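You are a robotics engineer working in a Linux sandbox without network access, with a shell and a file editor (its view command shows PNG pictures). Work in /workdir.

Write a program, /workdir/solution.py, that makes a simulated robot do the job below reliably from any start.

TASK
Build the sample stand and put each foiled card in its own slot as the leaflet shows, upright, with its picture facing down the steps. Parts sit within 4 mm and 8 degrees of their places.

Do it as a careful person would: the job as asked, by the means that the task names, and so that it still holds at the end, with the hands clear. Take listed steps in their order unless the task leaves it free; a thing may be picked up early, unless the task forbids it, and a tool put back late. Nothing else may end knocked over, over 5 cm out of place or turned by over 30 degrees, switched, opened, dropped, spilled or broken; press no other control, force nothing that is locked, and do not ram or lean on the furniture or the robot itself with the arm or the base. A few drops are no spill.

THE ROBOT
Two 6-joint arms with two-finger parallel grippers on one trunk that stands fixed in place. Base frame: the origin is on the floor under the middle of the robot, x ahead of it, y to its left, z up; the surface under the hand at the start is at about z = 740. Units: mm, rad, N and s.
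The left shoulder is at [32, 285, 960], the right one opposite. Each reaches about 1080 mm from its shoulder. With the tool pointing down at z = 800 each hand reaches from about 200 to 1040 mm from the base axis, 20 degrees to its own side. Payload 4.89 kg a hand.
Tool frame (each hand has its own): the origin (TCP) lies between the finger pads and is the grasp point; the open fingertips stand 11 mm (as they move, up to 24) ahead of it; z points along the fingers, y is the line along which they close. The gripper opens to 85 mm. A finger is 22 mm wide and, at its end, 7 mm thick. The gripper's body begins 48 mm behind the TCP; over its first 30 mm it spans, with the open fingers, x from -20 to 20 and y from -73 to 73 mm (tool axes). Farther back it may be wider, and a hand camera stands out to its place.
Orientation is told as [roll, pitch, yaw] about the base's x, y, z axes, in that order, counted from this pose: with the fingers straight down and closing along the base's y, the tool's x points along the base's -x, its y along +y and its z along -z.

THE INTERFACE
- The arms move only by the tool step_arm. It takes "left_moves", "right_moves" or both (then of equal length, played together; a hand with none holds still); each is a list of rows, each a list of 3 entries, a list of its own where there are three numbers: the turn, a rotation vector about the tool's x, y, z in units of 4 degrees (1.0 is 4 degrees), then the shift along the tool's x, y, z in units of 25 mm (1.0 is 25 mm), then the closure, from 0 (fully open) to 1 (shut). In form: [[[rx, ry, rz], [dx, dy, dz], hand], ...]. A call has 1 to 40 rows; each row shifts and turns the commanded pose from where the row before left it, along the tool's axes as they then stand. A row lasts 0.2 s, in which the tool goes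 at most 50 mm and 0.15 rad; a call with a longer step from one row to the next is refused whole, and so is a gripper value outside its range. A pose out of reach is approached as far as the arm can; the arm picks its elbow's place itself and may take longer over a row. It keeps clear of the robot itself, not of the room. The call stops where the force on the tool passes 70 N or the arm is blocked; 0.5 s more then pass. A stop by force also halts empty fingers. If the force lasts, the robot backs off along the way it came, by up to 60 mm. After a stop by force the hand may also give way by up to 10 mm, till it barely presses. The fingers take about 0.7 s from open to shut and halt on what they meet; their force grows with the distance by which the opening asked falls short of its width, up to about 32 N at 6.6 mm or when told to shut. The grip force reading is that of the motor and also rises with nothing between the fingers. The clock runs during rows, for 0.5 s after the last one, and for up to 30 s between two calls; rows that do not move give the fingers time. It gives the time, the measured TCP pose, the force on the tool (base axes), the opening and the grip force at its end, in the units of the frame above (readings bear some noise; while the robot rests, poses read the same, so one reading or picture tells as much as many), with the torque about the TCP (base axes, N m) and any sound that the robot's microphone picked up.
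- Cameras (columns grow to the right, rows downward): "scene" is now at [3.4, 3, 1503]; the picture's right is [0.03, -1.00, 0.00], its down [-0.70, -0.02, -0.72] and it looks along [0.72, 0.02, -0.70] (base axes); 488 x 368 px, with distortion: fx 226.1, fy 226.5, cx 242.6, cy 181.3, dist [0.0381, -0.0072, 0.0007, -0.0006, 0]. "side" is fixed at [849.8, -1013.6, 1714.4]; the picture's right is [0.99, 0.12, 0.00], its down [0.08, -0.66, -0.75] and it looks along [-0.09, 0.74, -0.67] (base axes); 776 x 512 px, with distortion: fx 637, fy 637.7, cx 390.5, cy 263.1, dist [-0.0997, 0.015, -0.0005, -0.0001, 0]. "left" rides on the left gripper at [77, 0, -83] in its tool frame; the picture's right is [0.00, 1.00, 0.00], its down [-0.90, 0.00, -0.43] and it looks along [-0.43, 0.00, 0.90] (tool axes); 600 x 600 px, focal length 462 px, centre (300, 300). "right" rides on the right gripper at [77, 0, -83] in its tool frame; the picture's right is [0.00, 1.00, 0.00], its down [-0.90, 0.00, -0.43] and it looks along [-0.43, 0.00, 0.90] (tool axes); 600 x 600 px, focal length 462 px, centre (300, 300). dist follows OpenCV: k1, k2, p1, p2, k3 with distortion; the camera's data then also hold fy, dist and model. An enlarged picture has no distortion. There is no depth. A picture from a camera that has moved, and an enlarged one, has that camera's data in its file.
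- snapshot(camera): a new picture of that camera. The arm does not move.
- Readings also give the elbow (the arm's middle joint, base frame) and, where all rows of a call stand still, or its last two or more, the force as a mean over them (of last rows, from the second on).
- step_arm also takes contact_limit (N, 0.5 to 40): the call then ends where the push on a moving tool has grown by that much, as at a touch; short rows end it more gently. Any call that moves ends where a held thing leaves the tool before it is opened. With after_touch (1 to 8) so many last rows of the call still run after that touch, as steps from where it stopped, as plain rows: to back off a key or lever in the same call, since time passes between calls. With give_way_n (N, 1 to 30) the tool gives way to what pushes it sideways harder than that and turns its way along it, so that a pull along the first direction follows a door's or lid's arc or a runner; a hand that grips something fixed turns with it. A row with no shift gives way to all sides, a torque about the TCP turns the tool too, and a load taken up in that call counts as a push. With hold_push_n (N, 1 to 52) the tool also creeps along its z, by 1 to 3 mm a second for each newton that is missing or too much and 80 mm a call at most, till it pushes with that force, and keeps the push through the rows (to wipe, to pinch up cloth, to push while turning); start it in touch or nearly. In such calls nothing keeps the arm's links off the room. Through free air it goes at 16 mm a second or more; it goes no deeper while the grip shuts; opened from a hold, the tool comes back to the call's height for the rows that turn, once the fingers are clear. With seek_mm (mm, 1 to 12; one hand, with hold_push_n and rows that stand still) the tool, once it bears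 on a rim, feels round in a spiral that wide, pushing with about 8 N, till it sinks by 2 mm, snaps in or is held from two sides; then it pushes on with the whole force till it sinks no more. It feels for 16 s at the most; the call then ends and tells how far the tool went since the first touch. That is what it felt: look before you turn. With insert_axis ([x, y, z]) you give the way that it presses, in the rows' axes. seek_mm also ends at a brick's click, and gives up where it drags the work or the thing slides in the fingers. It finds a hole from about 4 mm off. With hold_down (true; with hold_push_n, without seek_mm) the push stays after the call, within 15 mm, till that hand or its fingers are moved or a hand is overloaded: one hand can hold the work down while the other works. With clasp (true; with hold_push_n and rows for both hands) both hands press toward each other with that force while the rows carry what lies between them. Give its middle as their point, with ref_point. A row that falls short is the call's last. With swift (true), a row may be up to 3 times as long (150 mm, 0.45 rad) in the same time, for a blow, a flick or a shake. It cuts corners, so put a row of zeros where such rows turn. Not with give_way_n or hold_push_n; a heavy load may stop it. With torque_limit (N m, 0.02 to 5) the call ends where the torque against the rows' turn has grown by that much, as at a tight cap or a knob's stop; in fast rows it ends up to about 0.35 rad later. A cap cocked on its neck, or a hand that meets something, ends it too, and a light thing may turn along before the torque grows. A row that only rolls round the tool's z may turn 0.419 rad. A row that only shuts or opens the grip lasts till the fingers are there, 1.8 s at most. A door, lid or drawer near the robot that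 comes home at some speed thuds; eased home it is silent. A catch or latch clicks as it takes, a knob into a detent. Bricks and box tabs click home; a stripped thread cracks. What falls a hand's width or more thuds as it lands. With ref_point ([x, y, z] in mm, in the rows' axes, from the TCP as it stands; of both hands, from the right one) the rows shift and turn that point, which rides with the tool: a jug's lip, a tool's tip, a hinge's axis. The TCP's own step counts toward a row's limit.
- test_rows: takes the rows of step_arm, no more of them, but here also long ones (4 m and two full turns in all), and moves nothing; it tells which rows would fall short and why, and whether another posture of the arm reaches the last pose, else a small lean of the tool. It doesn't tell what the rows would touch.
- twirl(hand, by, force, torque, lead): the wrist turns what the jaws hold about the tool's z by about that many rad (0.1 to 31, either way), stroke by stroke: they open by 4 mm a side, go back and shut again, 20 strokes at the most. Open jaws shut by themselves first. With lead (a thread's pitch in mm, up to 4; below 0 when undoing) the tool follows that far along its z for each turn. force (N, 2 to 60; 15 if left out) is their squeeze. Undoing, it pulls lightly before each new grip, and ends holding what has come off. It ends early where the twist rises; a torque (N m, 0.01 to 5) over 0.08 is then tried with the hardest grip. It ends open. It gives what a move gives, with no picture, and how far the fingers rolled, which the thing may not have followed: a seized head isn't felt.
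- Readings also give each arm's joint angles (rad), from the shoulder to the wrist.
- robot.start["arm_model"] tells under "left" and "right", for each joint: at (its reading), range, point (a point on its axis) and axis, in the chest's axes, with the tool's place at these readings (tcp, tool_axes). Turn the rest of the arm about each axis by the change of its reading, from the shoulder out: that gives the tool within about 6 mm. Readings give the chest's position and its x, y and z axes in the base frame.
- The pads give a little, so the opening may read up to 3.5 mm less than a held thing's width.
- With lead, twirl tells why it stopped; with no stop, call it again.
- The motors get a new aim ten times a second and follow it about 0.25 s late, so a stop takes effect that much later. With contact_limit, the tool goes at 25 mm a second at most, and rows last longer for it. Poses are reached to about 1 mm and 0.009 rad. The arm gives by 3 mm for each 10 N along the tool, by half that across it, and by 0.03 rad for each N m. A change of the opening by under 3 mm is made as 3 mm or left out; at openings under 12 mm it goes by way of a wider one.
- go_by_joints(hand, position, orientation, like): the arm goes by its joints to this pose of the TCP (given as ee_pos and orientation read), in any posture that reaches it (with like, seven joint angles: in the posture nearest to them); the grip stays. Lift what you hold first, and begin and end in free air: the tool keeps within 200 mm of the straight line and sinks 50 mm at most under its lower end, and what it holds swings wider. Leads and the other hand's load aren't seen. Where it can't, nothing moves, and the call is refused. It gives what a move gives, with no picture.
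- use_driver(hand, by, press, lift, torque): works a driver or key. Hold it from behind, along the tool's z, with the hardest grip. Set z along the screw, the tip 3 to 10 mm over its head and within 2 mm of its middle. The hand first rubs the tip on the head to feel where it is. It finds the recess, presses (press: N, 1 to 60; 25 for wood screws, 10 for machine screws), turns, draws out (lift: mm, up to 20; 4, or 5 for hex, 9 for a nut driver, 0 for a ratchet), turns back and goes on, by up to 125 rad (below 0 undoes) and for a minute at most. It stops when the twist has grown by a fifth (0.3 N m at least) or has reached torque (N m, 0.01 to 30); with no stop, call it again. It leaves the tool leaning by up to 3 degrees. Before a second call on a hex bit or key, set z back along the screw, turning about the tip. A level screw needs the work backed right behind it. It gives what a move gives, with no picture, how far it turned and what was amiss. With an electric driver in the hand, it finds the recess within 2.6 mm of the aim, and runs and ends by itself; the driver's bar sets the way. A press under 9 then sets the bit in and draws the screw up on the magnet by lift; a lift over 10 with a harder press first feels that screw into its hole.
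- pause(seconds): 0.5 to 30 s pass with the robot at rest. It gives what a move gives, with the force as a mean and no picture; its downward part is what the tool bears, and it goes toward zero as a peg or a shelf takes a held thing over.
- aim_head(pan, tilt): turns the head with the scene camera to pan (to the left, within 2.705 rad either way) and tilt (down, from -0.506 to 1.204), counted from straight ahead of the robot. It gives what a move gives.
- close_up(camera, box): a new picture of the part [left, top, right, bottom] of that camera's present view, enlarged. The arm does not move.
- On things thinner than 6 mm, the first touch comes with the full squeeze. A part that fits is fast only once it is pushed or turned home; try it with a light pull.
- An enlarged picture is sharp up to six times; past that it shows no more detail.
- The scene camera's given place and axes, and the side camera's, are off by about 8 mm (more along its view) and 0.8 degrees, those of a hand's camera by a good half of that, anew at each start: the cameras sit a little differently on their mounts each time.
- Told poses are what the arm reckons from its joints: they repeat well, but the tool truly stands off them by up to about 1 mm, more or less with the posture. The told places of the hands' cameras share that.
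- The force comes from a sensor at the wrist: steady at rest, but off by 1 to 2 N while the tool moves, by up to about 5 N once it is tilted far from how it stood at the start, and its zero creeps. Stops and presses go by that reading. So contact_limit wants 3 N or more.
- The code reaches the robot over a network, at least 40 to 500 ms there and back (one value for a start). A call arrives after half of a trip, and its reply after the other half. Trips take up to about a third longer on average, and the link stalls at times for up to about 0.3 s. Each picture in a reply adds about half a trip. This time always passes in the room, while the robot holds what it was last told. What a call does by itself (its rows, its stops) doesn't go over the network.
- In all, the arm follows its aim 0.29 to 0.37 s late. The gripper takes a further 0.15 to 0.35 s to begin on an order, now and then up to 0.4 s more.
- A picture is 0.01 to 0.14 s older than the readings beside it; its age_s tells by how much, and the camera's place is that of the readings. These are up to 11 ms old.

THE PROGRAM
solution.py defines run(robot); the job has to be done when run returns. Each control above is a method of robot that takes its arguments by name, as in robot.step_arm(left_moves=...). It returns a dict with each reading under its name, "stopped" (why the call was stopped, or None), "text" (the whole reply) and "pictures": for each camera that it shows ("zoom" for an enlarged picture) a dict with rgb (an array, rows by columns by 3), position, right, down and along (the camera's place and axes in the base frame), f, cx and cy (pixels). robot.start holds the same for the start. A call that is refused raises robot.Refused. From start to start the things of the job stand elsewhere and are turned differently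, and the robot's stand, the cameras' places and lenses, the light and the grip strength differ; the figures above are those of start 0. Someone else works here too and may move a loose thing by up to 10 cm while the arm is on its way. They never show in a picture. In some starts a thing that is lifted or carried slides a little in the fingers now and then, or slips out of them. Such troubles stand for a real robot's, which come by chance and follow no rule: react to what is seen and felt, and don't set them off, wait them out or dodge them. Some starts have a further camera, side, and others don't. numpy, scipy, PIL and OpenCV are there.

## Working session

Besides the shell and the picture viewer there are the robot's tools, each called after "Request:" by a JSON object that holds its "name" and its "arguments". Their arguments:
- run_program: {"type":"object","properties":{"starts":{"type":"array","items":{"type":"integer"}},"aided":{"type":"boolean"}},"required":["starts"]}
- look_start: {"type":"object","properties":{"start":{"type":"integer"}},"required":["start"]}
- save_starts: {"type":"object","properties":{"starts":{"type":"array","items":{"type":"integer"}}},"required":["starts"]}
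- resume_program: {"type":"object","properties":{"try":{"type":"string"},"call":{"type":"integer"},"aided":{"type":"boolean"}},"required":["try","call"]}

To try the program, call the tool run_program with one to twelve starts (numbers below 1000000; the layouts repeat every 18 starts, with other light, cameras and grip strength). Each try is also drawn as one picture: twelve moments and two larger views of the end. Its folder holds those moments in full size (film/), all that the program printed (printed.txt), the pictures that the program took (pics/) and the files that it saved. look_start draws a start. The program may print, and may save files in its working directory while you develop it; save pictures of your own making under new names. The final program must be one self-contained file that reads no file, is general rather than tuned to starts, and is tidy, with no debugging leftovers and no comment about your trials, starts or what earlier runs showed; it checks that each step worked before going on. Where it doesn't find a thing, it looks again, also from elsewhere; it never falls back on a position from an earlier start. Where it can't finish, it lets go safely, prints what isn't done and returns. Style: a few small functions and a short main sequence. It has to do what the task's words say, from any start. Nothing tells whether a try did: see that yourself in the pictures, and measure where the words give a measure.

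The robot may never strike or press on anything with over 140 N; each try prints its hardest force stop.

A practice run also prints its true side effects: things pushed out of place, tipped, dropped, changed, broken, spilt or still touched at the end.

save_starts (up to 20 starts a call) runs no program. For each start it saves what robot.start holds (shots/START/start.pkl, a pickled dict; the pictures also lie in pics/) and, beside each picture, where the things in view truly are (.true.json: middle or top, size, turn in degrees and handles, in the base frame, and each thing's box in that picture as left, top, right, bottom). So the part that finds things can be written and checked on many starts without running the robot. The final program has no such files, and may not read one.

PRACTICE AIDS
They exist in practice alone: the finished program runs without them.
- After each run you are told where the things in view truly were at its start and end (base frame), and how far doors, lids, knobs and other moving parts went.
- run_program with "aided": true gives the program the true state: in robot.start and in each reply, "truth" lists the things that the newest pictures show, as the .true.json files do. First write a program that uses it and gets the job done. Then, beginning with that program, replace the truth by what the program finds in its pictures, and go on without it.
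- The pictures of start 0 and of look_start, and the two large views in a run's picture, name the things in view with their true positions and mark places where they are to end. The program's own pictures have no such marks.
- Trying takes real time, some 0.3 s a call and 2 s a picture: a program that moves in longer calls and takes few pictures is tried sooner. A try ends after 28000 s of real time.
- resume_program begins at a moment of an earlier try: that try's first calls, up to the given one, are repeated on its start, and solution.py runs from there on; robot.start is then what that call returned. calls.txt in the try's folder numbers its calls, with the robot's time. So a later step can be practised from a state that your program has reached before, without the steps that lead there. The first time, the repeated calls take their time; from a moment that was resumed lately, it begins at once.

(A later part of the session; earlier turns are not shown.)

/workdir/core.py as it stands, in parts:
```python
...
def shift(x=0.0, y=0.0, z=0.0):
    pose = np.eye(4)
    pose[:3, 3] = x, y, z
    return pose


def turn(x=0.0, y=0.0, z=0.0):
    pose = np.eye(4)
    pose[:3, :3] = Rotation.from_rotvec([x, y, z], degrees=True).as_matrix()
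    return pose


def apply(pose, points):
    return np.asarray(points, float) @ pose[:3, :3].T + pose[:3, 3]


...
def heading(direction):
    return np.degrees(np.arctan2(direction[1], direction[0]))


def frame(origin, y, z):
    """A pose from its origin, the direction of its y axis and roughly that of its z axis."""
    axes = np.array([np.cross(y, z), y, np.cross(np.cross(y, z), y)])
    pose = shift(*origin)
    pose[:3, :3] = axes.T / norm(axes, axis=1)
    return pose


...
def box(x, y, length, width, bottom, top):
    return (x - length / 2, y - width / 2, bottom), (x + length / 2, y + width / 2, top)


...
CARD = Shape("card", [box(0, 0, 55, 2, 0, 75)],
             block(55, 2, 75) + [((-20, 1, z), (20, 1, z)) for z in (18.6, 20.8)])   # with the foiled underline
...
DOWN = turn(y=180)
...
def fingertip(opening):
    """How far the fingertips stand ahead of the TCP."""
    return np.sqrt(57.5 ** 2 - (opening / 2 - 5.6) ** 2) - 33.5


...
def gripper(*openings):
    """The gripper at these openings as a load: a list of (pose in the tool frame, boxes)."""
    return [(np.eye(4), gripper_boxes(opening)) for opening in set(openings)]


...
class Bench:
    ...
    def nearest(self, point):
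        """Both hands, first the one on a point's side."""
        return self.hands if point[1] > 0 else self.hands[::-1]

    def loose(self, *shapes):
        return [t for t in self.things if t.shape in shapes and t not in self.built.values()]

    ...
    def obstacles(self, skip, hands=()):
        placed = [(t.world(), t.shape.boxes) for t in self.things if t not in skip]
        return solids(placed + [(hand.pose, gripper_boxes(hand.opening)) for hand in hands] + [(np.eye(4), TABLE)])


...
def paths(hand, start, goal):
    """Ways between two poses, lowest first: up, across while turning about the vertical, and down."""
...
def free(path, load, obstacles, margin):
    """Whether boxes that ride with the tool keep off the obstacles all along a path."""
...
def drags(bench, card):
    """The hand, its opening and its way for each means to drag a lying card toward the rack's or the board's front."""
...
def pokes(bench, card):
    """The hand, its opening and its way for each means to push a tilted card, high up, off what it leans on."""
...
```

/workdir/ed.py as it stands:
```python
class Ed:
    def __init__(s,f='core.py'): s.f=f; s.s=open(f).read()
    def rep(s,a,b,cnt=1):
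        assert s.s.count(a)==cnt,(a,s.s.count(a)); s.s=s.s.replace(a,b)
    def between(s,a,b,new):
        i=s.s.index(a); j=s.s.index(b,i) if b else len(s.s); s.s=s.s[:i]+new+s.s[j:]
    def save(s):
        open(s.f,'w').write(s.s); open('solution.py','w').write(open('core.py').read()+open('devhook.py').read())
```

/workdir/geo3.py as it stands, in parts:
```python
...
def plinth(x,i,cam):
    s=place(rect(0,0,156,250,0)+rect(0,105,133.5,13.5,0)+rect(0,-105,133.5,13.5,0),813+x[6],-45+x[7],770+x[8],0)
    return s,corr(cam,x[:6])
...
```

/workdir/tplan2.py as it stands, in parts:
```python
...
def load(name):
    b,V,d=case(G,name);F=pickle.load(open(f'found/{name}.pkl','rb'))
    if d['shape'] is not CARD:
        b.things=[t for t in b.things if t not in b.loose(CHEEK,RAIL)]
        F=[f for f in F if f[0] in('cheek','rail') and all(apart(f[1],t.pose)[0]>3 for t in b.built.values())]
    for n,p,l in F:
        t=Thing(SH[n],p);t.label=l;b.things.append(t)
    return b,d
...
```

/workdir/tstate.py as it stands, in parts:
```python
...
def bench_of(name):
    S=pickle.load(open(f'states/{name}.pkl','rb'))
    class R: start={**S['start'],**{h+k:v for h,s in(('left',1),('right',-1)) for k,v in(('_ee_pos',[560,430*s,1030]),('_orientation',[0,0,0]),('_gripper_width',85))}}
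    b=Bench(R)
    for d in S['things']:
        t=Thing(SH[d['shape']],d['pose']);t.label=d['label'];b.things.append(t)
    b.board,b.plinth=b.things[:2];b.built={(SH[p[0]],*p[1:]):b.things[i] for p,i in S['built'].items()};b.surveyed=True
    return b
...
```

```bash
cd /workdir && grep -nE "^PLAN|Setback|AGAIN card|SLID|HANDOVER|thud|STOP" runs/037_start4007/printed.txt | grep -v "STOP touch" | cut -c1-210 | sed -n 8,80p
```

```text
145:   #133 STOP stopped in row 13 (right hand): touch
150:PLAN card ('cream', 'flower') [ 752.75 -282.64  752.18] right tool z [-0. -0. -1.] x [-0. -1.  0.] tips [ 0.  0. 19.] dir [ 0.  0. -1.] spare 207
168:PLAN card ('blue', 'star') [ 852.83 -196.31  750.9 ] right tool z [-0.01 -0.   -1.  ] x [ 0. -1.  0.] tips [ 0.  0. 19.] dir [ 0.  0. -1.] spare 89
186:PLAN card ('black', 'wreath') [ 702.25 -196.63  752.21] right tool z [-0. -0. -1.] x [-0. -1.  0.] tips [ 0.  0. 19.] dir [ 0.  0. -1.] spare 232
190:   #188 STOP stopped in row 5 (right hand): the held thing left the tool
191:Setback: the right hand was stopped: stopped in row 5 (right hand): the held thing left the tool; the commanded pose is now the measured one.
206:AGAIN card ('black', 'flower') [ 752.54 -196.31  789.44] normal [-1.   -0.01  0.01] up [0.01 0.   1.  ]
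207:AGAIN card ('cream', 'wreath') [ 902.82 -196.2   789.33] normal [-1.   -0.01 -0.04] up [-0.04  0.    1.  ]
208:AGAIN card ('cream', 'star') [ 854.1  -282.66  788.56] normal [-1.    0.01 -0.01] up [-0.01  0.    1.  ]
209:AGAIN card ('blue', 'flower') [ 702.64 -282.43  789.62] normal [-1.    0.    0.01] up [0.01 0.   1.  ]
210:AGAIN card ('blue', 'wreath') [ 803.06 -196.34  789.09] normal [-1.   -0.01  0.01] up [0.01 0.   1.  ]
211:AGAIN card ('black', 'star') [ 803.56 -282.54  788.89] normal [-1.  0.  0.] up [0. 0. 1.]
212:AGAIN card ('black', 'wreath') [ 662.28 -197.17  759.69] normal [ 0.33  0.   -0.95] up [-0.95 -0.   -0.33]
214:PLAN card ('black', 'star') [ 803.45 -282.64  751.39] right tool z [-0.    0.26 -0.97] x [-0.01 -0.97 -0.26] tips [ 0.  0. 21.] dir [ 0.26  0.   -0.97] spare 169
228:   #228 STOP stopped in row 13 (right hand): touch
233:PLAN card ('cream', 'wreath') [ 904.45 -196.32  751.86] right tool z [ 0.04 -0.   -1.  ] x [ 0.01 -1.    0.  ] tips [ 0.  0. 19.] dir [ 0.  0. -1.] spare 56
251:PLAN card ('blue', 'flower') [ 702.3  -282.44  752.12] right tool z [-0.01 -0.   -1.  ] x [-0. -1.  0.] tips [ 0.  0. 19.] dir [ 0.  0. -1.] spare 253
255:   #261 STOP stopped in row 9 (right hand): the held thing left the tool
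256:   #261 heard: thud
257:Setback: the right hand was stopped: stopped in row 9 (right hand): the held thing left the tool; the commanded pose is now the measured one.
283:AGAIN card ('cream', 'star') [ 853.89 -282.58  788.54] normal [-1.   -0.   -0.01] up [-0.01  0.    1.  ]
284:AGAIN card ('blue', 'wreath') [ 802.74 -196.3   789.11] normal [-1.   -0.    0.01] up [0.01 0.   1.  ]
285:AGAIN card ('black', 'wreath') [ 661.81 -197.26  759.61] normal [ 0.33  0.01 -0.94] up [-0.94 -0.   -0.33]
286:AGAIN card ('blue', 'flower') [ 747.78 -220.95  800.4 ] normal [-0.96 -0.01  0.29] up [0.29 0.   0.96]
287:AGAIN card ('black', 'flower') [ 755.33 -196.4   789.57] normal [-1.   -0.01  0.08] up [0.08 0.   1.  ]
289:PLAN card ('blue', 'flower') [ 736.88 -221.06  764.52] right tool z [-0.29  0.13 -0.95] x [-0.03 -0.99 -0.13] tips [-18.   0.  34.] dir [ 0.13  0.   -0.99] spare 109
307:PLAN card ('blue', 'wreath') [ 802.28 -196.37  751.61] right tool z [-0.01  0.61 -0.79] x [-0.   -0.79 -0.61] tips [ 0.  0. 44.] dir [ 0.61  0.   -0.79] spare 172
325:PLAN card ('black', 'flower') [ 752.15 -196.46  752.2 ] right tool z [-0.08  0.38 -0.92] x [-0.02 -0.92 -0.38] tips [ 0.  0. 23.] dir [ 0.38  0.   -0.92] spare 188
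343:PLAN card ('cream', 'star') [ 854.18 -282.59  751.04] right tool z [ 0.01  0.13 -0.99] x [ 0.   -0.99 -0.13] tips [ 0.  0. 20.] dir [ 0.13  0.   -0.99] spare 117
357:   #367 STOP stopped in row 12 (right hand): touch
363:   #375 STOP stopped in row 7 (left hand): touch
365:SLID True [ 661.81 -197.26  759.61] [-109.29   -0.48   90.23] -> [ 653.7  -197.5   756.91] [-109.29   -0.48   90.26] up [-0.94 -0.   -0.33]
383:AGAIN card ('black', 'wreath') [ 661.66 -197.24  759.58] normal [ 0.33 -0.   -0.94] up [-0.94 -0.   -0.33]
386:   #400 STOP stopped in row 7 (left hand): touch
388:SLID True [ 661.66 -197.24  759.58] [-109.1     0.14   90.17] -> [ 654.76 -197.54  757.18] [-109.21    0.03   89.86] up [-0.94  0.   -0.33]
406:AGAIN card ('black', 'wreath') [ 661.7  -197.17  759.68] normal [ 0.33  0.01 -0.95] up [-0.95  0.   -0.33]
409:   #425 STOP stopped in row 7 (left hand): touch
411:SLID True [ 661.7  -197.17  759.68] [-109.03   -0.43   90.1 ] -> [ 654.56 -197.3   757.28] [-109.15   -0.43   90.35] up [-0.94 -0.   -0.33]
429:AGAIN card ('black', 'wreath') [ 661.36 -197.24  759.58] normal [ 0.33  0.01 -0.94] up [-0.94  0.   -0.33]
432:   #450 STOP stopped in row 7 (left hand): touch
434:SLID True [ 661.36 -197.24  759.58] [-109.16   -0.63   90.19] -> [ 654.2  -197.04  757.48] [-109.15   -0.34   90.01] up [-0.94  0.   -0.33]
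452:AGAIN card ('black', 'wreath') [ 661.41 -197.37  759.41] normal [ 0.33  0.   -0.95] up [-0.95 -0.   -0.33]
455:   #475 STOP stopped in row 6 (left hand): touch
457:SLID True [ 661.41 -197.37  759.41] [-109.06   -0.13   90.1 ] -> [ 654.09 -196.99  757.01] [-108.84   -0.36   89.95] up [-0.95  0.   -0.32]
475:AGAIN card ('black', 'wreath') [ 661.07 -197.36  759.22] normal [ 0.33  0.02 -0.94] up [-0.94  0.   -0.33]
478:   #500 STOP stopped in row 6 (left hand): touch
480:SLID True [ 661.07 -197.36  759.22] [-109.51   -1.29   90.34] -> [ 653.94 -197.06  756.92] [-109.39   -1.18   89.96] up [-0.94  0.01 -0.33]
498:AGAIN card ('black', 'wreath') [ 660.93 -197.51  759.06] normal [ 0.33  0.02 -0.94] up [-0.94 -0.   -0.33]
501:   #525 STOP stopped in row 7 (left hand): touch
503:SLID True [ 660.93 -197.51  759.06] [-109.17   -1.05   90.37] -> [ 654.7  -197.39  756.86] [-109.17   -1.28   90.57] up [-0.94 -0.   -0.33]
521:AGAIN card ('black', 'wreath') [ 660.64 -197.48  759.28] normal [ 0.33 -0.   -0.94] up [-0.94 -0.   -0.33]
524:   #550 STOP stopped in row 6 (left hand): touch
526:SLID True [ 660.64 -197.48  759.28] [-109.46    0.28   89.96] -> [ 654.16 -197.74  757.08] [-109.18    0.17   89.64] up [-0.94  0.01 -0.33]
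544:AGAIN card ('black', 'wreath') [ 660.62 -197.56  759.29] normal [ 0.33  0.02 -0.94] up [-0.94 -0.   -0.33]
547:   #575 STOP stopped in row 7 (left hand): touch
549:SLID True [ 660.62 -197.56  759.29] [-109.11   -0.82   90.36] -> [ 654.26 -197.91  756.89] [-109.23   -1.     90.49] up [-0.94 -0.   -0.33]
567:AGAIN card ('black', 'wreath') [ 660.44 -197.62  758.68] normal [ 0.33  0.   -0.94] up [-0.94 -0.   -0.33]
570:   #600 STOP stopped in row 6 (left hand): touch
572:SLID True [ 660.44 -197.62  758.68] [-109.1    -0.18   90.12] -> [ 653.74 -198.    756.58] [-108.98    0.22   90.27] up [-0.95 -0.01 -0.33]
590:AGAIN card ('black', 'wreath') [ 660.13 -197.48  759.15] normal [ 0.33  0.   -0.94] up [-0.94 -0.   -0.33]
592:Setback: the black wreath card of step 1 is not in sight or out of reach.
604:AGAIN card ('black', 'wreath') [ 660.22 -197.47  758.98] normal [ 0.33 -0.   -0.94] up [-0.94 -0.   -0.33]
606:Setback: the black wreath card of step 1 is not in sight or out of reach.
618:AGAIN card ('black', 'wreath') [ 660.16 -197.75  758.57] normal [ 0.33 -0.   -0.95] up [-0.95 -0.   -0.33]
620:Setback: the black wreath card of step 1 is not in sight or out of reach.
632:AGAIN card ('black', 'wreath') [ 660.26 -197.62  758.83] normal [ 0.33  0.01 -0.94] up [-0.94 -0.   -0.33]
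634:Setback: the black wreath card of step 1 is not in sight or out of reach.
```

```bash
cd /workdir && cat > slips.py <<'E'
import sys,glob,pickle,numpy as np
for run in sys.argv[1:]:
    for d in sorted(glob.glob(f'runs/{run}*')):
        try: log=pickle.load(open(d+'/log.pkl','rb'))
        except Exception: continue
        for i,(n,k,r) in enumerate(log):
            if r.get('stopped') and 'left the tool' in r['stopped']:
                h='left' if 'left_moves' in k else 'right'
                j=i
                while j>0 and not (log[j][0]=='step_arm' and h+'_moves' in log[j][1] and log[j][1][h+'_moves'][-1][2]==1 and not np.any([row[1] for row in log[j][1][h+'_moves']])): j-=1
                g=log[j][2]
                nxt=next((l for l in log[i+1:] if l[0]=='step_arm'),None)
                print(d[5:],i,r['stopped'][11:18],'of',len(k[h+'_moves']),'calls since grip',i-j,'dt %.1f'%(r['t']-g['t']),'w0',g[h+'_gripper_width'],'w',r[h+'_gripper_width'],'F',r[h+'_gripper_force'],'moved',np.round(np.subtract(r[h+'_ee_pos'],g[h+'_ee_pos'])),'thud' if 'thud' in r['text'] else '')
E
python3 slips.py 009 010 011 012 024 037
```

```text
010_start106 132 row 6 ( of 6 calls since grip 1 dt 1.6 w0 20.1 w 0.0 F 25.6 moved [-0.  0. 35.] 
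010_start5 142 row 6 ( of 6 calls since grip 1 dt 2.1 w0 2.5 w 0.0 F 26.4 moved [-0.  0. 35.] 
010_start5 256 row 11  of 12 calls since grip 2 dt 4.9 w0 2.5 w 0.0 F 26.0 moved [-89. 161. 123.] 
012_start2016 100 row 6 ( of 6 calls since grip 1 dt 1.6 w0 20.0 w 0.0 F 18.9 moved [-1.  0. 34.] 
012_start2022 290 row 13  of 18 calls since grip 2 dt 5.1 w0 2.3 w 0.0 F 25.4 moved [ 54. 133. 165.] 
012_start2025 33 row 5 ( of 19 calls since grip 2 dt 3.3 w0 12.0 w 0.0 F 19.2 moved [ 11. -94.  63.] 
012_start2025 152 row 7 ( of 17 calls since grip 2 dt 3.8 w0 19.9 w 0.0 F 17.8 moved [ 14. -60. 141.] thud
024_start3017 260 row 11  of 15 calls since grip 2 dt 4.6 w0 2.3 w 0.0 F 31.5 moved [-82. 110. 130.] thud
024_start3020 77 row 6 ( of 6 calls since grip 1 dt 2.0 w0 20.0 w 0.0 F 22.3 moved [ 0.  0. 35.] 
024_start3020 385 row 13  of 13 calls since grip 2 dt 5.1 w0 2.4 w 0.0 F 24.1 moved [  3. 182. 164.] thud
037_start4001 114 row 4 ( of 17 calls since grip 2 dt 3.3 w0 19.9 w 0.0 F 29.1 moved [  2. -30. 114.] 
037_start4007 188 row 5 ( of 10 calls since grip 2 dt 4.0 w0 2.3 w 0.0 F 21.1 moved [  0.  49. 111.] 
037_start4007 261 row 9 ( of 13 calls since grip 2 dt 4.6 w0 2.3 w 0.0 F 21.6 moved [ 71. 119. 136.] thud
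```

```bash
cd /workdir && cat exp_drop.py mkstate.py resumehook.py tstate.py; ls states drops | head -60
```

```text
def _round(bench, point):
    hand = bench.left if point[1] > 0 else bench.right
    st = [(*apply(turn(z=yaw), (-110, 0, 220)), yaw, 15) for yaw in (-100, 0, 100)] + [(0, 0, 220, 0, -15)]
    views = visit(bench, hand, shift(point[0], point[1], TABLE_Z + 12), st)
    park(bench, *bench.hands)
    return views + [bench.watch(np.r_[point[:2], TABLE_Z + 40], 450)]
def _drop(bench, place, rng):
    parts = [part for part in bench.loose(place[0]) if part.label == wanted(place)]
    part = min(parts, key=lambda each: each.pose[0, 3])
    way = plan(bench, part, seat(bench, place)); hand = way[0]
    pick(bench, part, *way)
    def above(height): return shift(z=DEPTH[part.shape] + height) @ seat(bench, place) @ inv(part.pose)
    back, sag = above(0)[:2, 0], SAG[part.shape]
    goal = hand.drawn_in(shift(*40 * back / norm(back)) @ above(40 + sag / 2), 5)
    load = [(np.eye(4), gripper_boxes(hand.opening)), (part.pose, part.shape.boxes)]
    rows = hand.rows(route(hand, hand.pose, goal, load, bench.obstacles(), sag), 40)
    k = int(rng.integers(1, max(3, min(len(rows) - 3, 12))))
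    hand.closure = 1 - (hand.opening + 12) / 85
    rows = rows[:k + 3]
    for r in rows[k:]: r[2] = hand.closure
    bench.step(hand, rows)
    point = part.world()[:3, 3]
    bench.things.remove(part)
    bench.move(hand, hand.drawn_in(shift(z=40) @ hand.pose))
    print('DROP', describe(place), 'row', k, 'at', point, 'call', len(_cur[0].log) - 1)
    _DROPS.append((place, point, _round(bench, point), list(bench.things)))
_DROPS = []
def build(bench):
    rng = np.random.default_rng(int(bench.left.pose[0, 3] + bench.right.pose[1, 3] * 7 + 5000))
    todo = bench.todo()
    if todo[0][0] is not CARD: todo = [p for p in todo if p[0] is todo[0][0]]
    for place in todo[:3]:
        try: _drop(bench, place, rng)
        except Trouble as t: print('TROUBLE', t); retreat(bench)
"""mkstate.py RUN N [exp file]: solution.py that resumes with the bench state after call N"""
import sys,base64,io,contextlib
from replay import *
def state(run,N):
    d=glob.glob(f'runs/{run}*')[0]
    G=module(open(d+'/solution.py').read());log=load(run)
    off=G['_pick_state'](log[0][2])['N'] if '_STATES' in G else 0
    rb=Replay(log,N-off);G['_cur'][0]=rb;B=[]
    init=G['Bench'].__init__
    def grab(s,r): init(s,r);B.append(s)
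    G['Bench'].__init__=grab
    with contextlib.redirect_stdout(io.StringIO()):
        try:G['_run'](rb)
        except End:pass
    b=B[0];assert len(rb.log)-1==N-off,len(rb.log)
    T=lambda t:dict(shape=t.shape.name,pose=t.pose,holder=t.holder.name if t.holder else None,pivot=t.pivot,label=t.label,origin=t.origin,grasped=t.grasped)
    st=rb.start;sc={k:v for k,v in st['pictures']['scene'].items() if k!='rgb'};sc['shape']=st['pictures']['scene']['rgb'].shape
    return dict(N=N,t=[l[2]['t'] for l in rb.log if 't' in l[2]][-1],at=np.r_[b.left.pose[:3,3],b.right.pose[:3,3]],things=[T(t) for t in b.things],built={(p[0].name,*p[1:]):b.things.index(t) for p,t in b.built.items()},head=b.head,
        mounts=[h.mount.pose for h in b.hands],closures=[h.closure for h in b.hands],scene=sc,start={k:st[k] for k in('arm_model','chest position')})
def cached(run,N):
    import os
    f=f'states/{run}_{N}.pkl';os.makedirs('states',exist_ok=True)
    if not os.path.exists(f): pickle.dump(state(run,int(N)),open(f,'wb'))
    return pickle.load(open(f,'rb'))
if __name__=='__main__':
    S=[cached(*a.split(':')) for a in sys.argv[1:] if ':' in a]
    for s in S: print(s['N'],'t',s['t'],'built',len(s['built']),'held',[t['shape'] for t in s['things'] if t['holder']])
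    src=open('core.py').read()+open('devhook.py').read()+'\n_STATES = _pickle.loads(%r)\n'%pickle.dumps(S)+open('resumehook.py').read()
    for a in sys.argv[1:]:
        if a.endswith('.py'): src+=open(a).read()
    open('solution.py','w').write(src)
_init = Bench.__init__
def _pick_state(start):
    return min(_STATES, key=lambda s: norm(s['at'] - np.r_[start['left_ee_pos'], start['right_ee_pos']]) + 0.1 * abs(s['t'] - start['t']))
def _resume(self, robot):
    _STATE = _pick_state(robot.start); print('RESUMED', _STATE['N'], _STATE['t'], robot.start['t'])
    sc = dict(_STATE['scene']); sc['rgb'] = np.zeros(sc.pop('shape'), np.uint8)
    robot.start = {**robot.start, **_STATE['start'], 'pictures': {'scene': sc}}
    _init(self, robot)
    shapes = {s.name: s for s in (BOARD, PLINTH, CHEEK, RAIL, CARD)}
    for d in _STATE['things']:
        t = Thing(shapes[d['shape']], d['pose'], getattr(self, d['holder']) if d['holder'] else None)
        t.pivot, t.label, t.origin, t.grasped = d['pivot'] if d['pivot'].ndim == 2 else np.eye(4), d['label'], d['origin'], d['grasped']
        self.things.append(t)
    self.board, self.plinth = self.things[:2]
    self.built = {(shapes[p[0]], *p[1:]): self.things[i] for p, i in _STATE['built'].items()}
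    self.head, self.surveyed = _STATE['head'], True
    for h, m, c in zip(self.hands, _STATE['mounts'], _STATE['closures']): h.mount.pose, h.closure = m, c
    h = max(self.hands, key=lambda h: apart(h.pose, h.home)[0]); self.slides_left = 4
    self.focus = h.pose[:2, 3] if apart(h.pose, h.home)[0] > 30 else apply(self.board.pose, (0, -265, 0))[:2]
Bench.__init__ = _resume
"""plans the rest of the job from cached states, without the robot"""
import tplan2 as T
from tplan2 import *
def bench_of(name):
    S=pickle.load(open(f'states/{name}.pkl','rb'))
    class R: start={**S['start'],**{h+k:v for h,s in(('left',1),('right',-1)) for k,v in(('_ee_pos',[560,430*s,1030]),('_orientation',[0,0,0]),('_gripper_width',85))}}
    b=Bench(R)
    for d in S['things']:
        t=Thing(SH[d['shape']],d['pose']);t.label=d['label'];b.things.append(t)
    b.board,b.plinth=b.things[:2];b.built={(SH[p[0]],*p[1:]):b.things[i] for p,i in S['built'].items()};b.surveyed=True
    return b
if __name__=='__main__':
  for name in sys.argv[1:]:
    b=bench_of(name);out.clear();t0=time.time()
    try:
      rest(b)
    except Trouble as t: out.append('TROUBLE '+str(t))
    print(name,' '.join(out),'%.0fs'%(time.time()-t0),flush=True)
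drops:
013_0.pkl
013_1.pkl
013_2.pkl
014_0.pkl
014_1.pkl
014_2.pkl
015_0.pkl
015_1.pkl
016_0.pkl
016_1.pkl
016_2.pkl
017_0.pkl
017_1.pkl
018_0.pkl
018_1.pkl
018_2.pkl
019_0.pkl
019_1.pkl
020_0.pkl

states:
012_start2018_272.pkl
012_start2019_204.pkl
012_start2019_25.pkl
012_start2019_26.pkl
012_start2020_71.pkl
012_start2021_141.pkl
012_start2021_73.pkl
012_start2022_240.pkl
012_start2023_25.pkl
012_start2023_26.pkl
013_start2021_167.pkl
014_start2019_212.pkl
015_start2022_266.pkl
016_start2018_298.pkl
017_start2019_34.pkl
018_start2021_99.pkl
024_start3017_524.pkl
024_start3020_443.pkl
024_start3020_445.pkl
026_start3017_614.pkl
```

```bash
cd /workdir && head -8 runs/037_start4001/printed.txt | cut -c1-200; echo; grep -n -B12 -A3 "does not sit right" runs/037_start4000/printed.txt | cut -c1-190 | tail -7; echo; sed -n '/^PLAN/,$p' runs/037_start4009/printed.txt | grep -v "search(1[0-9]\|search([4-9]" | head -48 | cut -c1-170
```

```text
   #3 fit(1 views) board 0.58 d=10.04 2.14 -0.00 0.00 0.00 0.07 | plinth 0.82 d=-11.99 -2.33 0.00 -0.00 -0.00 -0.12
   #9 search(3 views) plinth 0.45 d=-21.14 10.11 -0.00 -0.00 -0.00 0.47
   #9 search(3 views) plinth 0.57 d=1.38 -1.39 -0.00 0.00 0.00 0.10
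   #9 fit(3 views) plinth 0.62 d=0.70 -0.58 2.58 -0.01 -0.00 0.06 | cam 0.00 d=0.54 -4.68 1.75 -1.08 -0.08 -0.02
Setback: the plinth was not recognised.
   #16 fit(1 views) board 0.55 d=5.55 4.20 -0.00 -0.00 0.00 -1.01 | plinth 0.84 d=-2.70 -1.20 -0.00 -0.00 0.00 0.31
   #23 search(3 views) plinth 0.91 d=-2.45 -8.40 0.00 -0.00 -0.00 -0.52
   #23 search(3 views) plinth 0.94 d=-0.18 -0.15 0.00 -0.00 -0.00 -0.16

248-   #238 feel went [ 0.  -0.5 -9.4] left 1.16 F [-1.3, -0.2, 3.3] T [-0.01, -0.1, -0.08] miss -0.93 | -0.64 -0.59
249-   #239 grip 14 -> 14.0  0.0 N  F [-0.9, -0.2, 1.0]
250-   #242 fit(2 views) card 0.40 d=0.39 0.98 -0.32 0.11 0.10 0.08 | rail 0.95 d=-0.13 -0.42 0.09 -0.03 -0.11 -0.01 | cam 0.00 d=0.04 -0.03 -0.11 0.01 0.03 -0.00
251:Setback: the black star card of step 2 does not sit right.
252-   #248 fit(2 views) plinth 0.90 d=-1.11 0.57 -0.22 0.10 0.05 -0.06 | 0.90 0.96 0.90 0.96 0.95 0.91 0.75 1.00 0.96
253-   SEATED rail of step 2 True 0.62 mm 0.13 deg [812.58  55.16 825.04]
254-   SEATED rail of step 3 True 0.24 mm 0.41 deg [856.3   55.48 851.4 ]

PLAN cheek None [769.59 305.52 753.71] left tool z [ 0.61  0.   -0.79] x [-0.79  0.   -0.61] tips [10.  0. 30.] dir [ 0.61  0.   -0.79] spare 341
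   #28 search(1 views) cheek 0.98 d=0.48 -0.46 -0.67 0.00 -0.06 -0.02
   #30 feel went [ 38.1   0.1 -51.6] left 0.80 F [-0.5, -0.1, 0.4] T [-0.01, -0.03, 0.07] 
   #31 grip 0 -> 12.0  35.6 N  F [-0.7, -0.1, 0.4]
   #35 fit(2 views) plinth 0.58 d=0.58 -0.63 0.88 0.10 -0.64 0.00 | cam 0.00 d=-0.08 0.01 -0.00 0.02 -0.13 0.00
Setback: the cheek has left the fingers.
   #36 grip 16 -> 16.0  0.1 N  F [-1.1, -0.3, -0.2]
   #42 fit(2 views) plinth 0.80 d=-1.66 1.01 -0.76 -0.11 0.69 0.07 | cam 0.00 d=-0.00 0.10 -0.19 -0.04 0.01 -0.01
   #64 fit(13 views) card 0.78 d=-0.26 -0.14 -0.01 0.08 0.03 0.30 | 0.78 0.84 0.85 0.81 0.92 0.84 0.81 0.78 0.72 0.72 0.71 0.80 0.08 0.89
   #64 fit(13 views) 
AGAIN card ('blue', 'star') [ 902.96 -247.18  788.8 ] normal [-1.   -0.    0.01] up [0.01 0.   1.  ]
AGAIN card ('blue', 'wreath') [ 852.63 -247.07  789.39] normal [-1.    0.    0.01] up [0.01 0.   1.  ]
AGAIN card ('blue', 'flower') [ 752.03 -333.14  789.76] normal [-1.    0.    0.01] up [ 0.01 -0.    1.  ]
AGAIN card ('black', 'flower') [ 802.37 -246.99  789.53] normal [-1.    0.    0.01] up [0.01 0.   1.  ]
AGAIN card ('black', 'star') [ 852.89 -333.21  789.17] normal [-1.   -0.    0.01] up [ 0.01 -0.    1.  ]
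AGAIN card ('black', 'wreath') [ 752.14 -246.98  789.65] normal [-1.   -0.01  0.01] up [ 0.01 -0.    1.  ]
AGAIN card ('cream', 'flower') [ 802.73 -333.27  790.37] normal [-1.    0.01 -0.  ] up [-0.    0.01  1.  ]
AGAIN card ('cream', 'wreath') [ 953.38 -247.35  789.99] normal [-1.   -0.01 -0.  ] up [-0.  0.  1.]
AGAIN card ('cream', 'star') [ 903.24 -333.31  789.91] normal [-1.    0.   -0.01] up [-0.01  0.    1.  ]
AGAIN rail None [852.25 130.   762.19] normal [-0.   -1.   -0.01] up [-0.   -0.01  1.  ]
AGAIN rail None [862.96 175.71 762.31] normal [ 0.02  1.   -0.01] up [0.   0.01 1.  ]
AGAIN rail None [805.02 257.35 762.65] normal [0.12 0.99 0.02] up [-0.   -0.02  1.  ]
AGAIN cheek None [937.26 304.81 799.6 ] normal [-0.    1.    0.02] up [-0.   -0.02  1.  ]
AGAIN cheek None [ 825.29 -149.95  813.65] normal [ 0.01  1.   -0.01] up [0.11 0.01 0.99]
AGAIN lacking [] built 0
PLAN cheek None [ 819.97 -150.19  767.45] left tool z [ 0.4  -0.01 -0.92] x [-0.92  0.   -0.4 ] tips [10.  0. 29.] dir [ 0.5   0.   -0.87] spare 39
   #66 fit(1 views) cheek 0.83 d=0.70 -0.07 0.37 0.51 -0.06 0.01
   #68 feel went [ 25.6  -0.5 -58.4] left 1.13 F [-1.2, -0.4, 0.8] T [0.03, -0.11, 0.07] 
   #69 grip 0 -> 12.0  35.7 N  F [-0.3, 0.8, 0.2]
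   #73 search(2 views) cheek* 0.44 d=-0.00 -0.00 0.23 -0.00 -0.00 0.00
   #74 feel went [ -0.1   0.2 -29.2] left 0.94 F [-0.8, -0.6, -0.2] T [0.06, -0.06, 0.1] miss 0.96 | 0.15 0.01
   #75 feel went [-0.8 -0.1 -3.9] left 0.24 F [-0.4, -0.3, 0.1] T [0.03, 0.01, 0.08] miss 0.16 | 0.05 -0.09
   #76 feel went [-0.1  0.  -3. ] left 0.10 F [-1.2, 0.0, -0.4] T [-0.01, -0.11, 0.05] miss 0.06 | 0.05 -0.09
   #77 STOP stopped in row 22 (left hand): touch
   #77 feel went [  0.5   0.3 -14.7] left 9.32 F [-1.0, -0.7, 1.5] T [0.06, 0.0, 0.11] miss 0.46 | 0.34 0.20
   #78 grip 21 -> 21.2  0.1 N  F [-1.3, -0.6, 0.7]
PLAN cheek None [772.95 305.34 752.36] left tool z [ 0.61  0.   -0.79] x [-0.79  0.   -0.61] tips [10.  0. 30.] dir [ 0.61  0.   -0.79] spare 337
   #81 search(1 views) cheek 0.90 d=0.46 0.48 -0.07 0.03 -0.07 -0.16
   #83 feel went [ 39.    0.  -50.2] left 0.79 F [-1.4, -0.2, 0.5] T [0.0, -0.1, 0.08] 
   #84 grip 0 -> 12.0  35.7 N  F [-1.6, -0.5, 0.4]
   #88 fit(2 views) plinth 0.63 d=2.12 -1.22 0.92 0.21 -0.74 -0.06 | cam 0.00 d=0.03 -0.04 0.03 0.03 0.05 0.00
   #88 search(2 views) cheek* 0.42 d=-0.00 0.00 0.63 0.00 -0.00 -0.00
   #88 fit(2 views) cheek* 0.47 d=-0.00 0.02 -0.31 0.06 -0.00 -0.03 | plinth 0.61 d=0.09 -0.00 -0.00 0.06 -0.07 0.02 | cam 0.00 d=-0.02 -0.01 0.03 0.00 -0.04 0.01
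   #90 feel went [  0.   -1.  -13.8] left 0.71 F [-1.2, -0.6, -0.8] T [0.04, -0.13, 0.12] miss 91.09 | -456.91 -456.78
   #92 fit(3 views) plinth 0.70 d=-0.35 0.13 0.28 0.07 0.06 0.12 | cam 0.00 d=0.03 0.01 -0.02 0.03 0.05 0.00
   #92 fit(3 views) cheek* 0.42 d=-0.00 0.01 -0.08 -0.01 -0.00 -0.01 | plinth 0.71 d=-0.14 0.02 0.17 0.03 0.07 -0.00 | cam 0.00 d=0.01 0.02 -0.01 0.01 0.02 -0.00
   #93 feel went [ 0.   1.3 -2.2] left 0.36 F [-0.9, -0.4, -0.6] T [0.02, -0.07, 0.1] miss -0.03 | 0.28 0.06
   #94 feel went [ 0.1 -0.8 -2.6] left 0.64 F [-0.6, -1.2, -0.1] T [0.11, 0.0, 0.17] miss -0.03 | 0.05 -0.38
```

```bash
cd /workdir && python3 - <<'E'
from ed import Ed
e=Ed()
e.between('def drags(bench, card):','def pokes(bench, card):','''def drags(bench, card):
    """The hand, its opening and its way for each means to drag a lying card to the rack's or the board's front."""
    others, board, middle = bench.obstacles([card]), bench.board.pose, apply(card.pose, CARD.middle)
    _, y, z = apply(inv(board), middle)
    front, lanes, lying = -149, (y, y - 50, y + 50), card.pose
    now = shift(*middle) @ turn(z=heading(card.pose[:2, 2]))
    spots = [(0, 0), (25, 0), (-25, 0), (0, 16), (0, -16)]
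    on_rack = [spot for spot in spots if (abs(apply(inv(board) @ now, (*spot, 0))[:2] - RACK) < (128, 83)).all()]
    if on_rack:   # pressed there, it lies flat on the rack even if it hangs over the edge
        now, z = shift(z=25 - z) @ now, 25
        front, lanes, lying = -114, (-265, -300, -230), now @ frame((-37.5, 0, 0), (0, 0, 1), (1, 0, 0))
    for spot, lean, lane, yaw, hand in itertools.product(on_rack or spots, (0, 90, -90, 180), lanes, (90, -90, 0, 180),
                                                         bench.nearest(middle)):
        opening = 48 if yaw % 180 and not spot[0] else 30
        press = shift(*spot, fingertip(opening) + 2) @ turn(z=yaw) @ DOWN
        start, goal = now @ press, board @ shift(front + norm(spot), lane, z) @ turn(z=180 + lean) @ press
        load = gripper(opening) + [(inv(start) @ shift(z=2) @ lying, CARD.boxes)]
        for path in itertools.islice(paths(hand, start, goal), 3 * (min(map(hand.spare, (start, goal))) > 10)):
            if abs(lane) < 335 and free(path, load, others, 0):
                yield hand, opening, path


''')
e.rep('''RACK_SLOTS = [(x, y)''','''RACK = (0, -265)                         # the middle of the card rack on the board
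RACK_SLOTS = [(x, y)''')
e.rep('''box(0, -265, 250, 160, 12, 24)''','''box(*RACK, 250, 160, 12, 24)''')
e.save()
E
grep -n "^ *#3[6-9][0-9] \|^SLID" runs/037_start4007/printed.txt | sed -n 1,22p | cut -c1-150; sed -n 368,380p runs/037_start4007/calls.txt | cut -c1-120
```

```text
350:   #360 feel went [  0.5   0.1 -14.4] left 0.50 F [-0.3, 0.5, 0.6] T [-0.09, -0.05, 0.02] 
351:   #362 fit(3 views) rail 0.84 d=-0.08 0.03 0.12 0.01 -0.01 -0.14 | cam 0.00 d=0.01 0.00 -0.02 -0.00 0.03 -0.01
352:   #362 fit(3 views) card* 0.88 d=0.18 0.01 -0.08 -0.05 0.63 -0.05 | rail 0.85 d=-0.04 -0.03 0.07 0.01 0.01 -0.02 | cam 0.00 d=0.01 0.01 -0.03 0.0
353:   #363 feel went [-0.1  0.3 -1.2] left 0.37 F [-0.3, 0.5, 0.6] T [-0.09, -0.07, 0.01] miss 0.35 | -0.10 0.10
354:   #364 feel went [ 0.  -0.1 -1.9] left 0.14 F [-0.3, 0.5, 0.9] T [-0.1, -0.05, 0.0] miss -0.18 | -0.07 0.07
355:   #365 feel went [-0.3 -1.1 -1.8] left 0.37 F [-0.1, 0.6, 0.7] T [-0.11, -0.01, 0.02] miss -0.15 | 0.16 0.29
356:   #366 feel went [ 0.   0.3 -6.4] left 0.88 F [0.0, 0.1, 0.7] T [-0.05, -0.02, 0.01] miss 0.15 | 0.15 0.28
357:   #367 STOP stopped in row 12 (right hand): touch
358:   #367 feel went [ 0.1  0.2 -7.6] left 1.59 F [-0.2, 0.4, 1.5] T [-0.1, -0.08, 0.01] miss 0.35 | 0.05 0.18
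359:   #368 grip 14 -> 14.1  0.1 N  F [-0.7, 0.2, 0.9]
360:   #371 fit(2 views) card 0.70 d=-0.05 -0.98 -0.17 0.47 0.19 -0.34 | rail 0.89 d=-0.32 -0.07 -0.04 -0.02 -0.04 0.03 | cam 0.00 d=0.03 0.01 -0.02 0
362:   #374 feel went [  2.    0.2 -58.4] left 1.00 F [0.1, 0.2, 0.9] T [-0.04, 0.02, 0.0] 
363:   #375 STOP stopped in row 7 (left hand): touch
364:   #375 feel went [ 0.  -0.1 -2.5] left 13.50 F [-0.1, 0.2, 1.9] T [-0.02, 0.02, 0.0] 
365:SLID True [ 661.81 -197.26  759.61] [-109.29   -0.48   90.23] -> [ 653.7  -197.5   756.91] [-109.29   -0.48   90.26] up [-0.94 -0.   -0.33]
366:   #382 fit(2 views) plinth 0.87 d=-0.31 -0.56 -0.17 0.12 0.10 0.14 | 0.87 0.97 0.96 0.99 0.98 0.99 0.98 0.99 0.98 0.98 0.78 0.98 0.97 0.69
375:   #397 fit(10 views) card 0.46 d=0.30 0.11 -1.73 0.49 -0.12 0.14
376:   #397 search(10 views) card 0.75 d=0.00 2.99 -2.86 1.97 0.64 -2.33
377:   #397 search(10 views) card 0.84 d=-0.01 0.02 0.00 0.01 -0.01 0.00
378:   #397 search(10 views) card 0.71 d=-0.65 3.32 2.75 -1.81 0.88 0.13
379:   #397 search(10 views) card 0.84 d=-0.00 0.01 0.02 -0.05 -0.01 0.01
380:   #397 search(10 views) card 0.84 d=-0.60 -3.25 -2.64 -1.52 -1.90 -0.60
368 825.8 s step_arm
369 828.1 s step_arm
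370 828.3 s snapshot
371 828.9 s close_up
372 835.0 s step_arm
373 842.4 s step_arm
374 846.3 s step_arm
375 848.3 s step_arm
376 850.6 s step_arm
377 853.9 s step_arm
378 861.0 s step_arm
379 866.3 s step_arm
380 866.5 s snapshot
```

```bash
cd /workdir && (time python3 mkstate.py 037_start4007:372) 2>&1 | tail -5; cat > topts.py <<'E'
import sys
from tstate import *
for name in sys.argv[1:]:
    b=bench_of(name)
    for c in b.loose(CARD):
        if abs(c.pose[2,2])>0.9: continue
        print(name,c.label,apply(c.pose,CARD.middle).round(1),'normal',c.pose[:3,1].round(2),'up',c.pose[:3,2].round(2),'plinth',b.plinth.pose[:3,3].round(),'built',len(b.built))
        for f in (scoops,pokes,drags):
            t0=time.time();o=list(itertools.islice(f(b,c),2))
            print(' ',f.__name__,'%.0fs'%(time.time()-t0),[(w[0].name,w[1],apply(w[2][0],(0,0,23)).round(),w[2][0][:3,1].round(1),apply(w[2][-1],(0,0,23)).round()) if f is not scoops else w[0].name for w in o])
E
python3 topts.py 037_start4007_372 024_start3017_524 026_start3017_614
```

```text
372 t 835.0 built 13 held []

real	3m31.673s
user	3m42.535s
sys	0m3.541s
037_start4007_372 ('black', 'wreath') [ 661.8 -197.3  759.6] normal [ 0.33  0.01 -0.94] up [-0.94 -0.   -0.33] plinth [812.   6. 752.] built 13
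  scoops 0s []
  pokes 1s []
  drags 0s [('right', 30, array([ 687., -197.,  766.]), array([1., 0., 0.]), array([ 739., -239.,  766.])), ('right', 30, array([ 687., -197.,  766.]), array([1., 0., 0.]), array([ 739., -239.,  766.]))]
024_start3017_524 ('blue', 'star') [ 773.6 -207.4  766. ] normal [-0.02 -0.    1.  ] up [-0. -1. -0.] plinth [812.   5. 752.] built 13
  scoops 0s []
  pokes 0s [('right', 30, array([ 819., -187.,  767.]), array([0., 1., 0.]), array([ 749., -192.,  767.])), ('right', 8, array([ 819., -187.,  768.]), array([-1.,  0.,  0.]), array([ 749., -192.,  768.]))]
  drags 0s [('right', 48, array([ 774., -207.,  765.]), array([0., 1., 0.]), array([ 689., -240.,  765.])), ('right', 48, array([ 774., -207.,  765.]), array([0., 1., 0.]), array([ 689., -240.,  765.]))]
026_start3017_614 ('blue', 'star') [ 689.1 -240.   765.8] normal [ 0.01 -0.    1.  ] up [-1.    0.    0.01] plinth [812.   5. 751.] built 13
  scoops 0s ['right', 'left']
  pokes 0s [('right', 30, array([ 634., -220.,  767.]), array([0., 1., 0.]), array([ 703., -228.,  767.])), ('right', 8, array([ 634., -220.,  768.]), array([-1.,  0.,  0.]), array([ 703., -228.,  768.]))]
  drags 0s [('right', 48, array([ 689., -240.,  765.]), array([ 1., -0.,  0.]), array([ 689., -240.,  765.])), ('right', 48, array([ 689., -240.,  765.]), array([ 1., -0.,  0.]), array([ 689., -240.,  765.]))]
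```

```bash
cd /workdir && python3 - <<'E'
from ed import Ed
e=Ed()
e.rep('''    for spot, lean, lane, yaw, hand in itertools.product(on_rack or spots, (0, 90, -90, 180), lanes, (90, -90, 0, 180),
                                                         bench.nearest(middle)):
        opening = 48 if yaw % 180 and not spot[0] else 30
''','''    presses = [(spot, yaw) for spot in on_rack or spots for yaw in (90, -90, 0, 180) if not spot[yaw % 180 == 0]]
    for (spot, yaw), lean, lane, hand in itertools.product(presses, (0, 90, -90, 180), lanes, bench.nearest(middle)):
        opening = 48 if yaw % 180 else 30
''')
e.save()
E
python3 topts.py 037_start4007_372 024_start3017_524 013_start2021_167 014_start2019_212 015_start2022_266 016_start2018_298 024_start3020_443 | cut -c1-260; grep -h "AGAIN card" runs/03[1-5]*/printed.txt | grep -v "up \[[ -]*0\.[0-9 ]* *[ -]*0\.[0-9 ]* *1\. *\]" | cut -c1-120 | awk '!s[$3$4 int($6/10)]++' | head -20
```

```text
037_start4007_372 ('black', 'wreath') [ 661.8 -197.3  759.6] normal [ 0.33  0.01 -0.94] up [-0.94 -0.   -0.33] plinth [812.   6. 752.] built 13
  scoops 0s []
  pokes 1s []
  drags 0s [('left', 30, array([ 687., -197.,  766.]), array([ 0., -1.,  0.]), array([ 714., -179.,  766.])), ('left', 30, array([ 687., -197.,  766.]), array([ 0., -1.,  0.]), array([ 714., -179.,  766.]))]
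024_start3017_524 ('blue', 'star') [ 773.6 -207.4  766. ] normal [-0.02 -0.    1.  ] up [-0. -1. -0.] plinth [812.   5. 752.] built 13
  scoops 0s []
  pokes 0s [('right', 30, array([ 819., -187.,  767.]), array([0., 1., 0.]), array([ 749., -192.,  767.])), ('right', 8, array([ 819., -187.,  768.]), array([-1.,  0.,  0.]), array([ 749., -192.,  768.]))]
  drags 0s [('right', 48, array([ 774., -207.,  765.]), array([0., 1., 0.]), array([ 689., -240.,  765.])), ('right', 48, array([ 774., -207.,  765.]), array([0., 1., 0.]), array([ 689., -240.,  765.]))]
024_start3020_443 ('cream', 'star') [ 903.7 -261.7  792.2] normal [-1.   -0.    0.08] up [ 0. -1. -0.] plinth [862. -46. 752.] built 13
  scoops 0s []
  pokes 0s [('right', 30, array([ 905., -206.,  766.]), array([1., 0., 0.]), array([ 874., -269.,  766.])), ('right', 30, array([ 905., -206.,  772.]), array([1., 0., 0.]), array([ 874., -269.,  772.]))]
  drags 0s [('right', 48, array([ 904., -262.,  764.]), array([-0.,  1.,  0.]), array([ 738., -290.,  764.])), ('right', 48, array([ 904., -262.,  764.]), array([-0.,  1.,  0.]), array([ 738., -290.,  764.]))]
AGAIN card ('blue', 'wreath') [722.33 -94.31 767.66] normal [ 0.37 -0.01 -0.93] up [-0.93  0.05 -0.37]
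AGAIN card ('blue', 'wreath') [ 717.54 -135.22  767.48] normal [ 0.29 -0.   -0.96] up [-0.7  -0.68 -0.21]
AGAIN card ('blue', 'star') [767.59 -45.09 834.8 ] normal [ 1.   -0.    0.07] up [ 0.07  0.   -1.  ]
AGAIN card ('black', 'flower') [ 887.57 -246.08  765.36] normal [-0.  0.  1.] up [ 1. -0.  0.]
AGAIN card ('black', 'flower') [ 842.42 -229.52  765.66] normal [ 0. -0.  1.] up [ 0.86 -0.5  -0.  ]
AGAIN card ('black', 'flower') [ 765.53 -232.47  765.68] normal [-0. -0.  1.] up [ 0.88 -0.47  0.  ]
AGAIN card ('blue', 'star') [722.28 -94.12 767.59] normal [ 0.37 -0.02 -0.93] up [-0.93  0.05 -0.37]
AGAIN card ('blue', 'star') [ 711.01 -125.15  766.  ] normal [ 0.29 -0.02 -0.96] up [-0.93 -0.24 -0.27]
AGAIN card ('blue', 'star') [ 707.31 -124.91  765.47] normal [ 0.28 -0.02 -0.96] up [-0.94 -0.21 -0.27]
AGAIN card ('cream', 'star') [ 904.06 -261.69  791.39] normal [-1.    0.    0.08] up [-0. -1.  0.]
AGAIN card ('blue', 'flower') [ 775.01 -300.13  834.9 ] normal [-0.2   0.    0.98] up [0.98 0.04 0.2 ]
AGAIN card ('blue', 'flower') [ 841.08 -304.97  767.37] normal [-0.01 -0.    1.  ] up [ 1.   -0.    0.01]
AGAIN card ('cream', 'wreath') [ 854.36 -277.48  766.46] normal [0.02 0.   1.  ] up [ 1.    0.   -0.02]
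```

```bash
cd /workdir && python3 mkstate.py 037_start4007:372
```

```text
372 t 835.0 built 13 held []
```

Request:
{"name": "resume_program", "arguments": {"try": "037_start4007", "call": 372}}

```text
start 4007: the program ran to its end; ended at 1265 s after 143 calls; force stops 0; side effects: none; picture: runs/038_start4007/film.png
truly, at the start (base frame, mm): stepped cheek middle [720.0, 355.0, 798.0], turned -90.0 degrees; stepped cheek middle [886.0, 355.0, 798.0], turned -90.0 degrees; card rail middle [803.0, 290.0, 761.0], turned 0.0 degrees; flower sample middle [753.0, -283.0, 789.0], turned -90.0 degrees; star sample middle [853.0, -197.0, 789.0], turned -90.0 degrees; wreath sample middle [703.0, -197.0, 789.0], turned -90.0 degrees; card rail middle [749.0, 196.0, 761.0], turned 17.0 degrees; star sample middle [803.0, -283.0, 789.0], turned -90.0 degrees; wreath sample middle [903.0, -197.0, 789.0], turned -90.0 degrees; flower sample middle [703.0, -283.0, 789.0], turned -90.0 degrees; card rail middle [953.0, -37.0, 761.0], turned -94.0 degrees; wreath sample middle [803.0, -197.0, 789.0], turned -90.0 degrees; flower sample middle [753.0, -197.0, 789.0], turned -90.0 degrees; star sample middle [853.0, -283.0, 789.0], turned -90.0 degrees; work board middle [803.0, 25.0, 752.0], turned -90.0 degrees; stand plinth middle [813.0, 5.0, 761.0], turned -90.0 degrees
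truly, at the end (base frame, mm): stepped cheek middle [813.0, -100.0, 806.0], turned -90.0 degrees; stepped cheek middle [813.0, 110.0, 806.0], turned -90.0 degrees; card rail middle [813.0, 4.0, 825.0], turned 90.0 degrees; flower sample middle [768.0, 69.0, 833.0], turned -89.0 degrees; star sample middle [769.0, 5.0, 833.0], turned -90.0 degrees; wreath sample middle [770.0, -59.0, 833.0], turned -90.0 degrees; card rail middle [769.0, 5.0, 799.0], turned 90.0 degrees; star sample middle [812.0, 67.0, 859.0], turned -90.0 degrees; wreath sample middle [813.0, 4.0, 859.0], turned -90.0 degrees; flower sample middle [813.0, -60.0, 859.0], turned -90.0 degrees; card rail middle [857.0, 5.0, 851.0], turned -90.0 degrees; wreath sample middle [857.0, 68.0, 885.0], turned -90.0 degrees; flower sample middle [857.0, 5.0, 885.0], turned -90.0 degrees; star sample middle [859.0, -59.0, 885.0], turned -90.0 degrees; folded blue t-shirt middle [824.0, 525.0, 771.0], turned -89.0 degrees; folded blue t-shirt middle [823.0, 516.0, 750.0], turned -91.0 degrees
60.89]
   SEATED blue flower card of step 2 True 1.43 mm 2.30 deg [811.56 -59.18 859.9 ]
   SEATED blue wreath card of step 3 True 0.89 mm 1.42 deg [855.37  69.5  885.45]
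   SEATED black flower card of step 3 True 1.20 mm 1.30 deg [855.93   6.34 886.17]
   SEATED cream star card of step 3 True 3.02 mm 1.90 deg [860.42 -58.08 885.38]
   SEATED black wreath card of step 1 True 1.40 mm 0.47 deg [768.14 -57.95 834.91]
The stand is built and all nine cards are in their slots.



                                                                                                                                                                                                                                                                                                                                                                                                                                                                                                                                                                                                                                                                                                                                                                                                                                                                                                                                                                                                                                                                                                                                                                                                                                                                                                                                                                                                                                                                                                                                                                                                                                                                                                                                                                                                                                                                                                                                                                                                                                                                                
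cpu 102.8 calls 144
```

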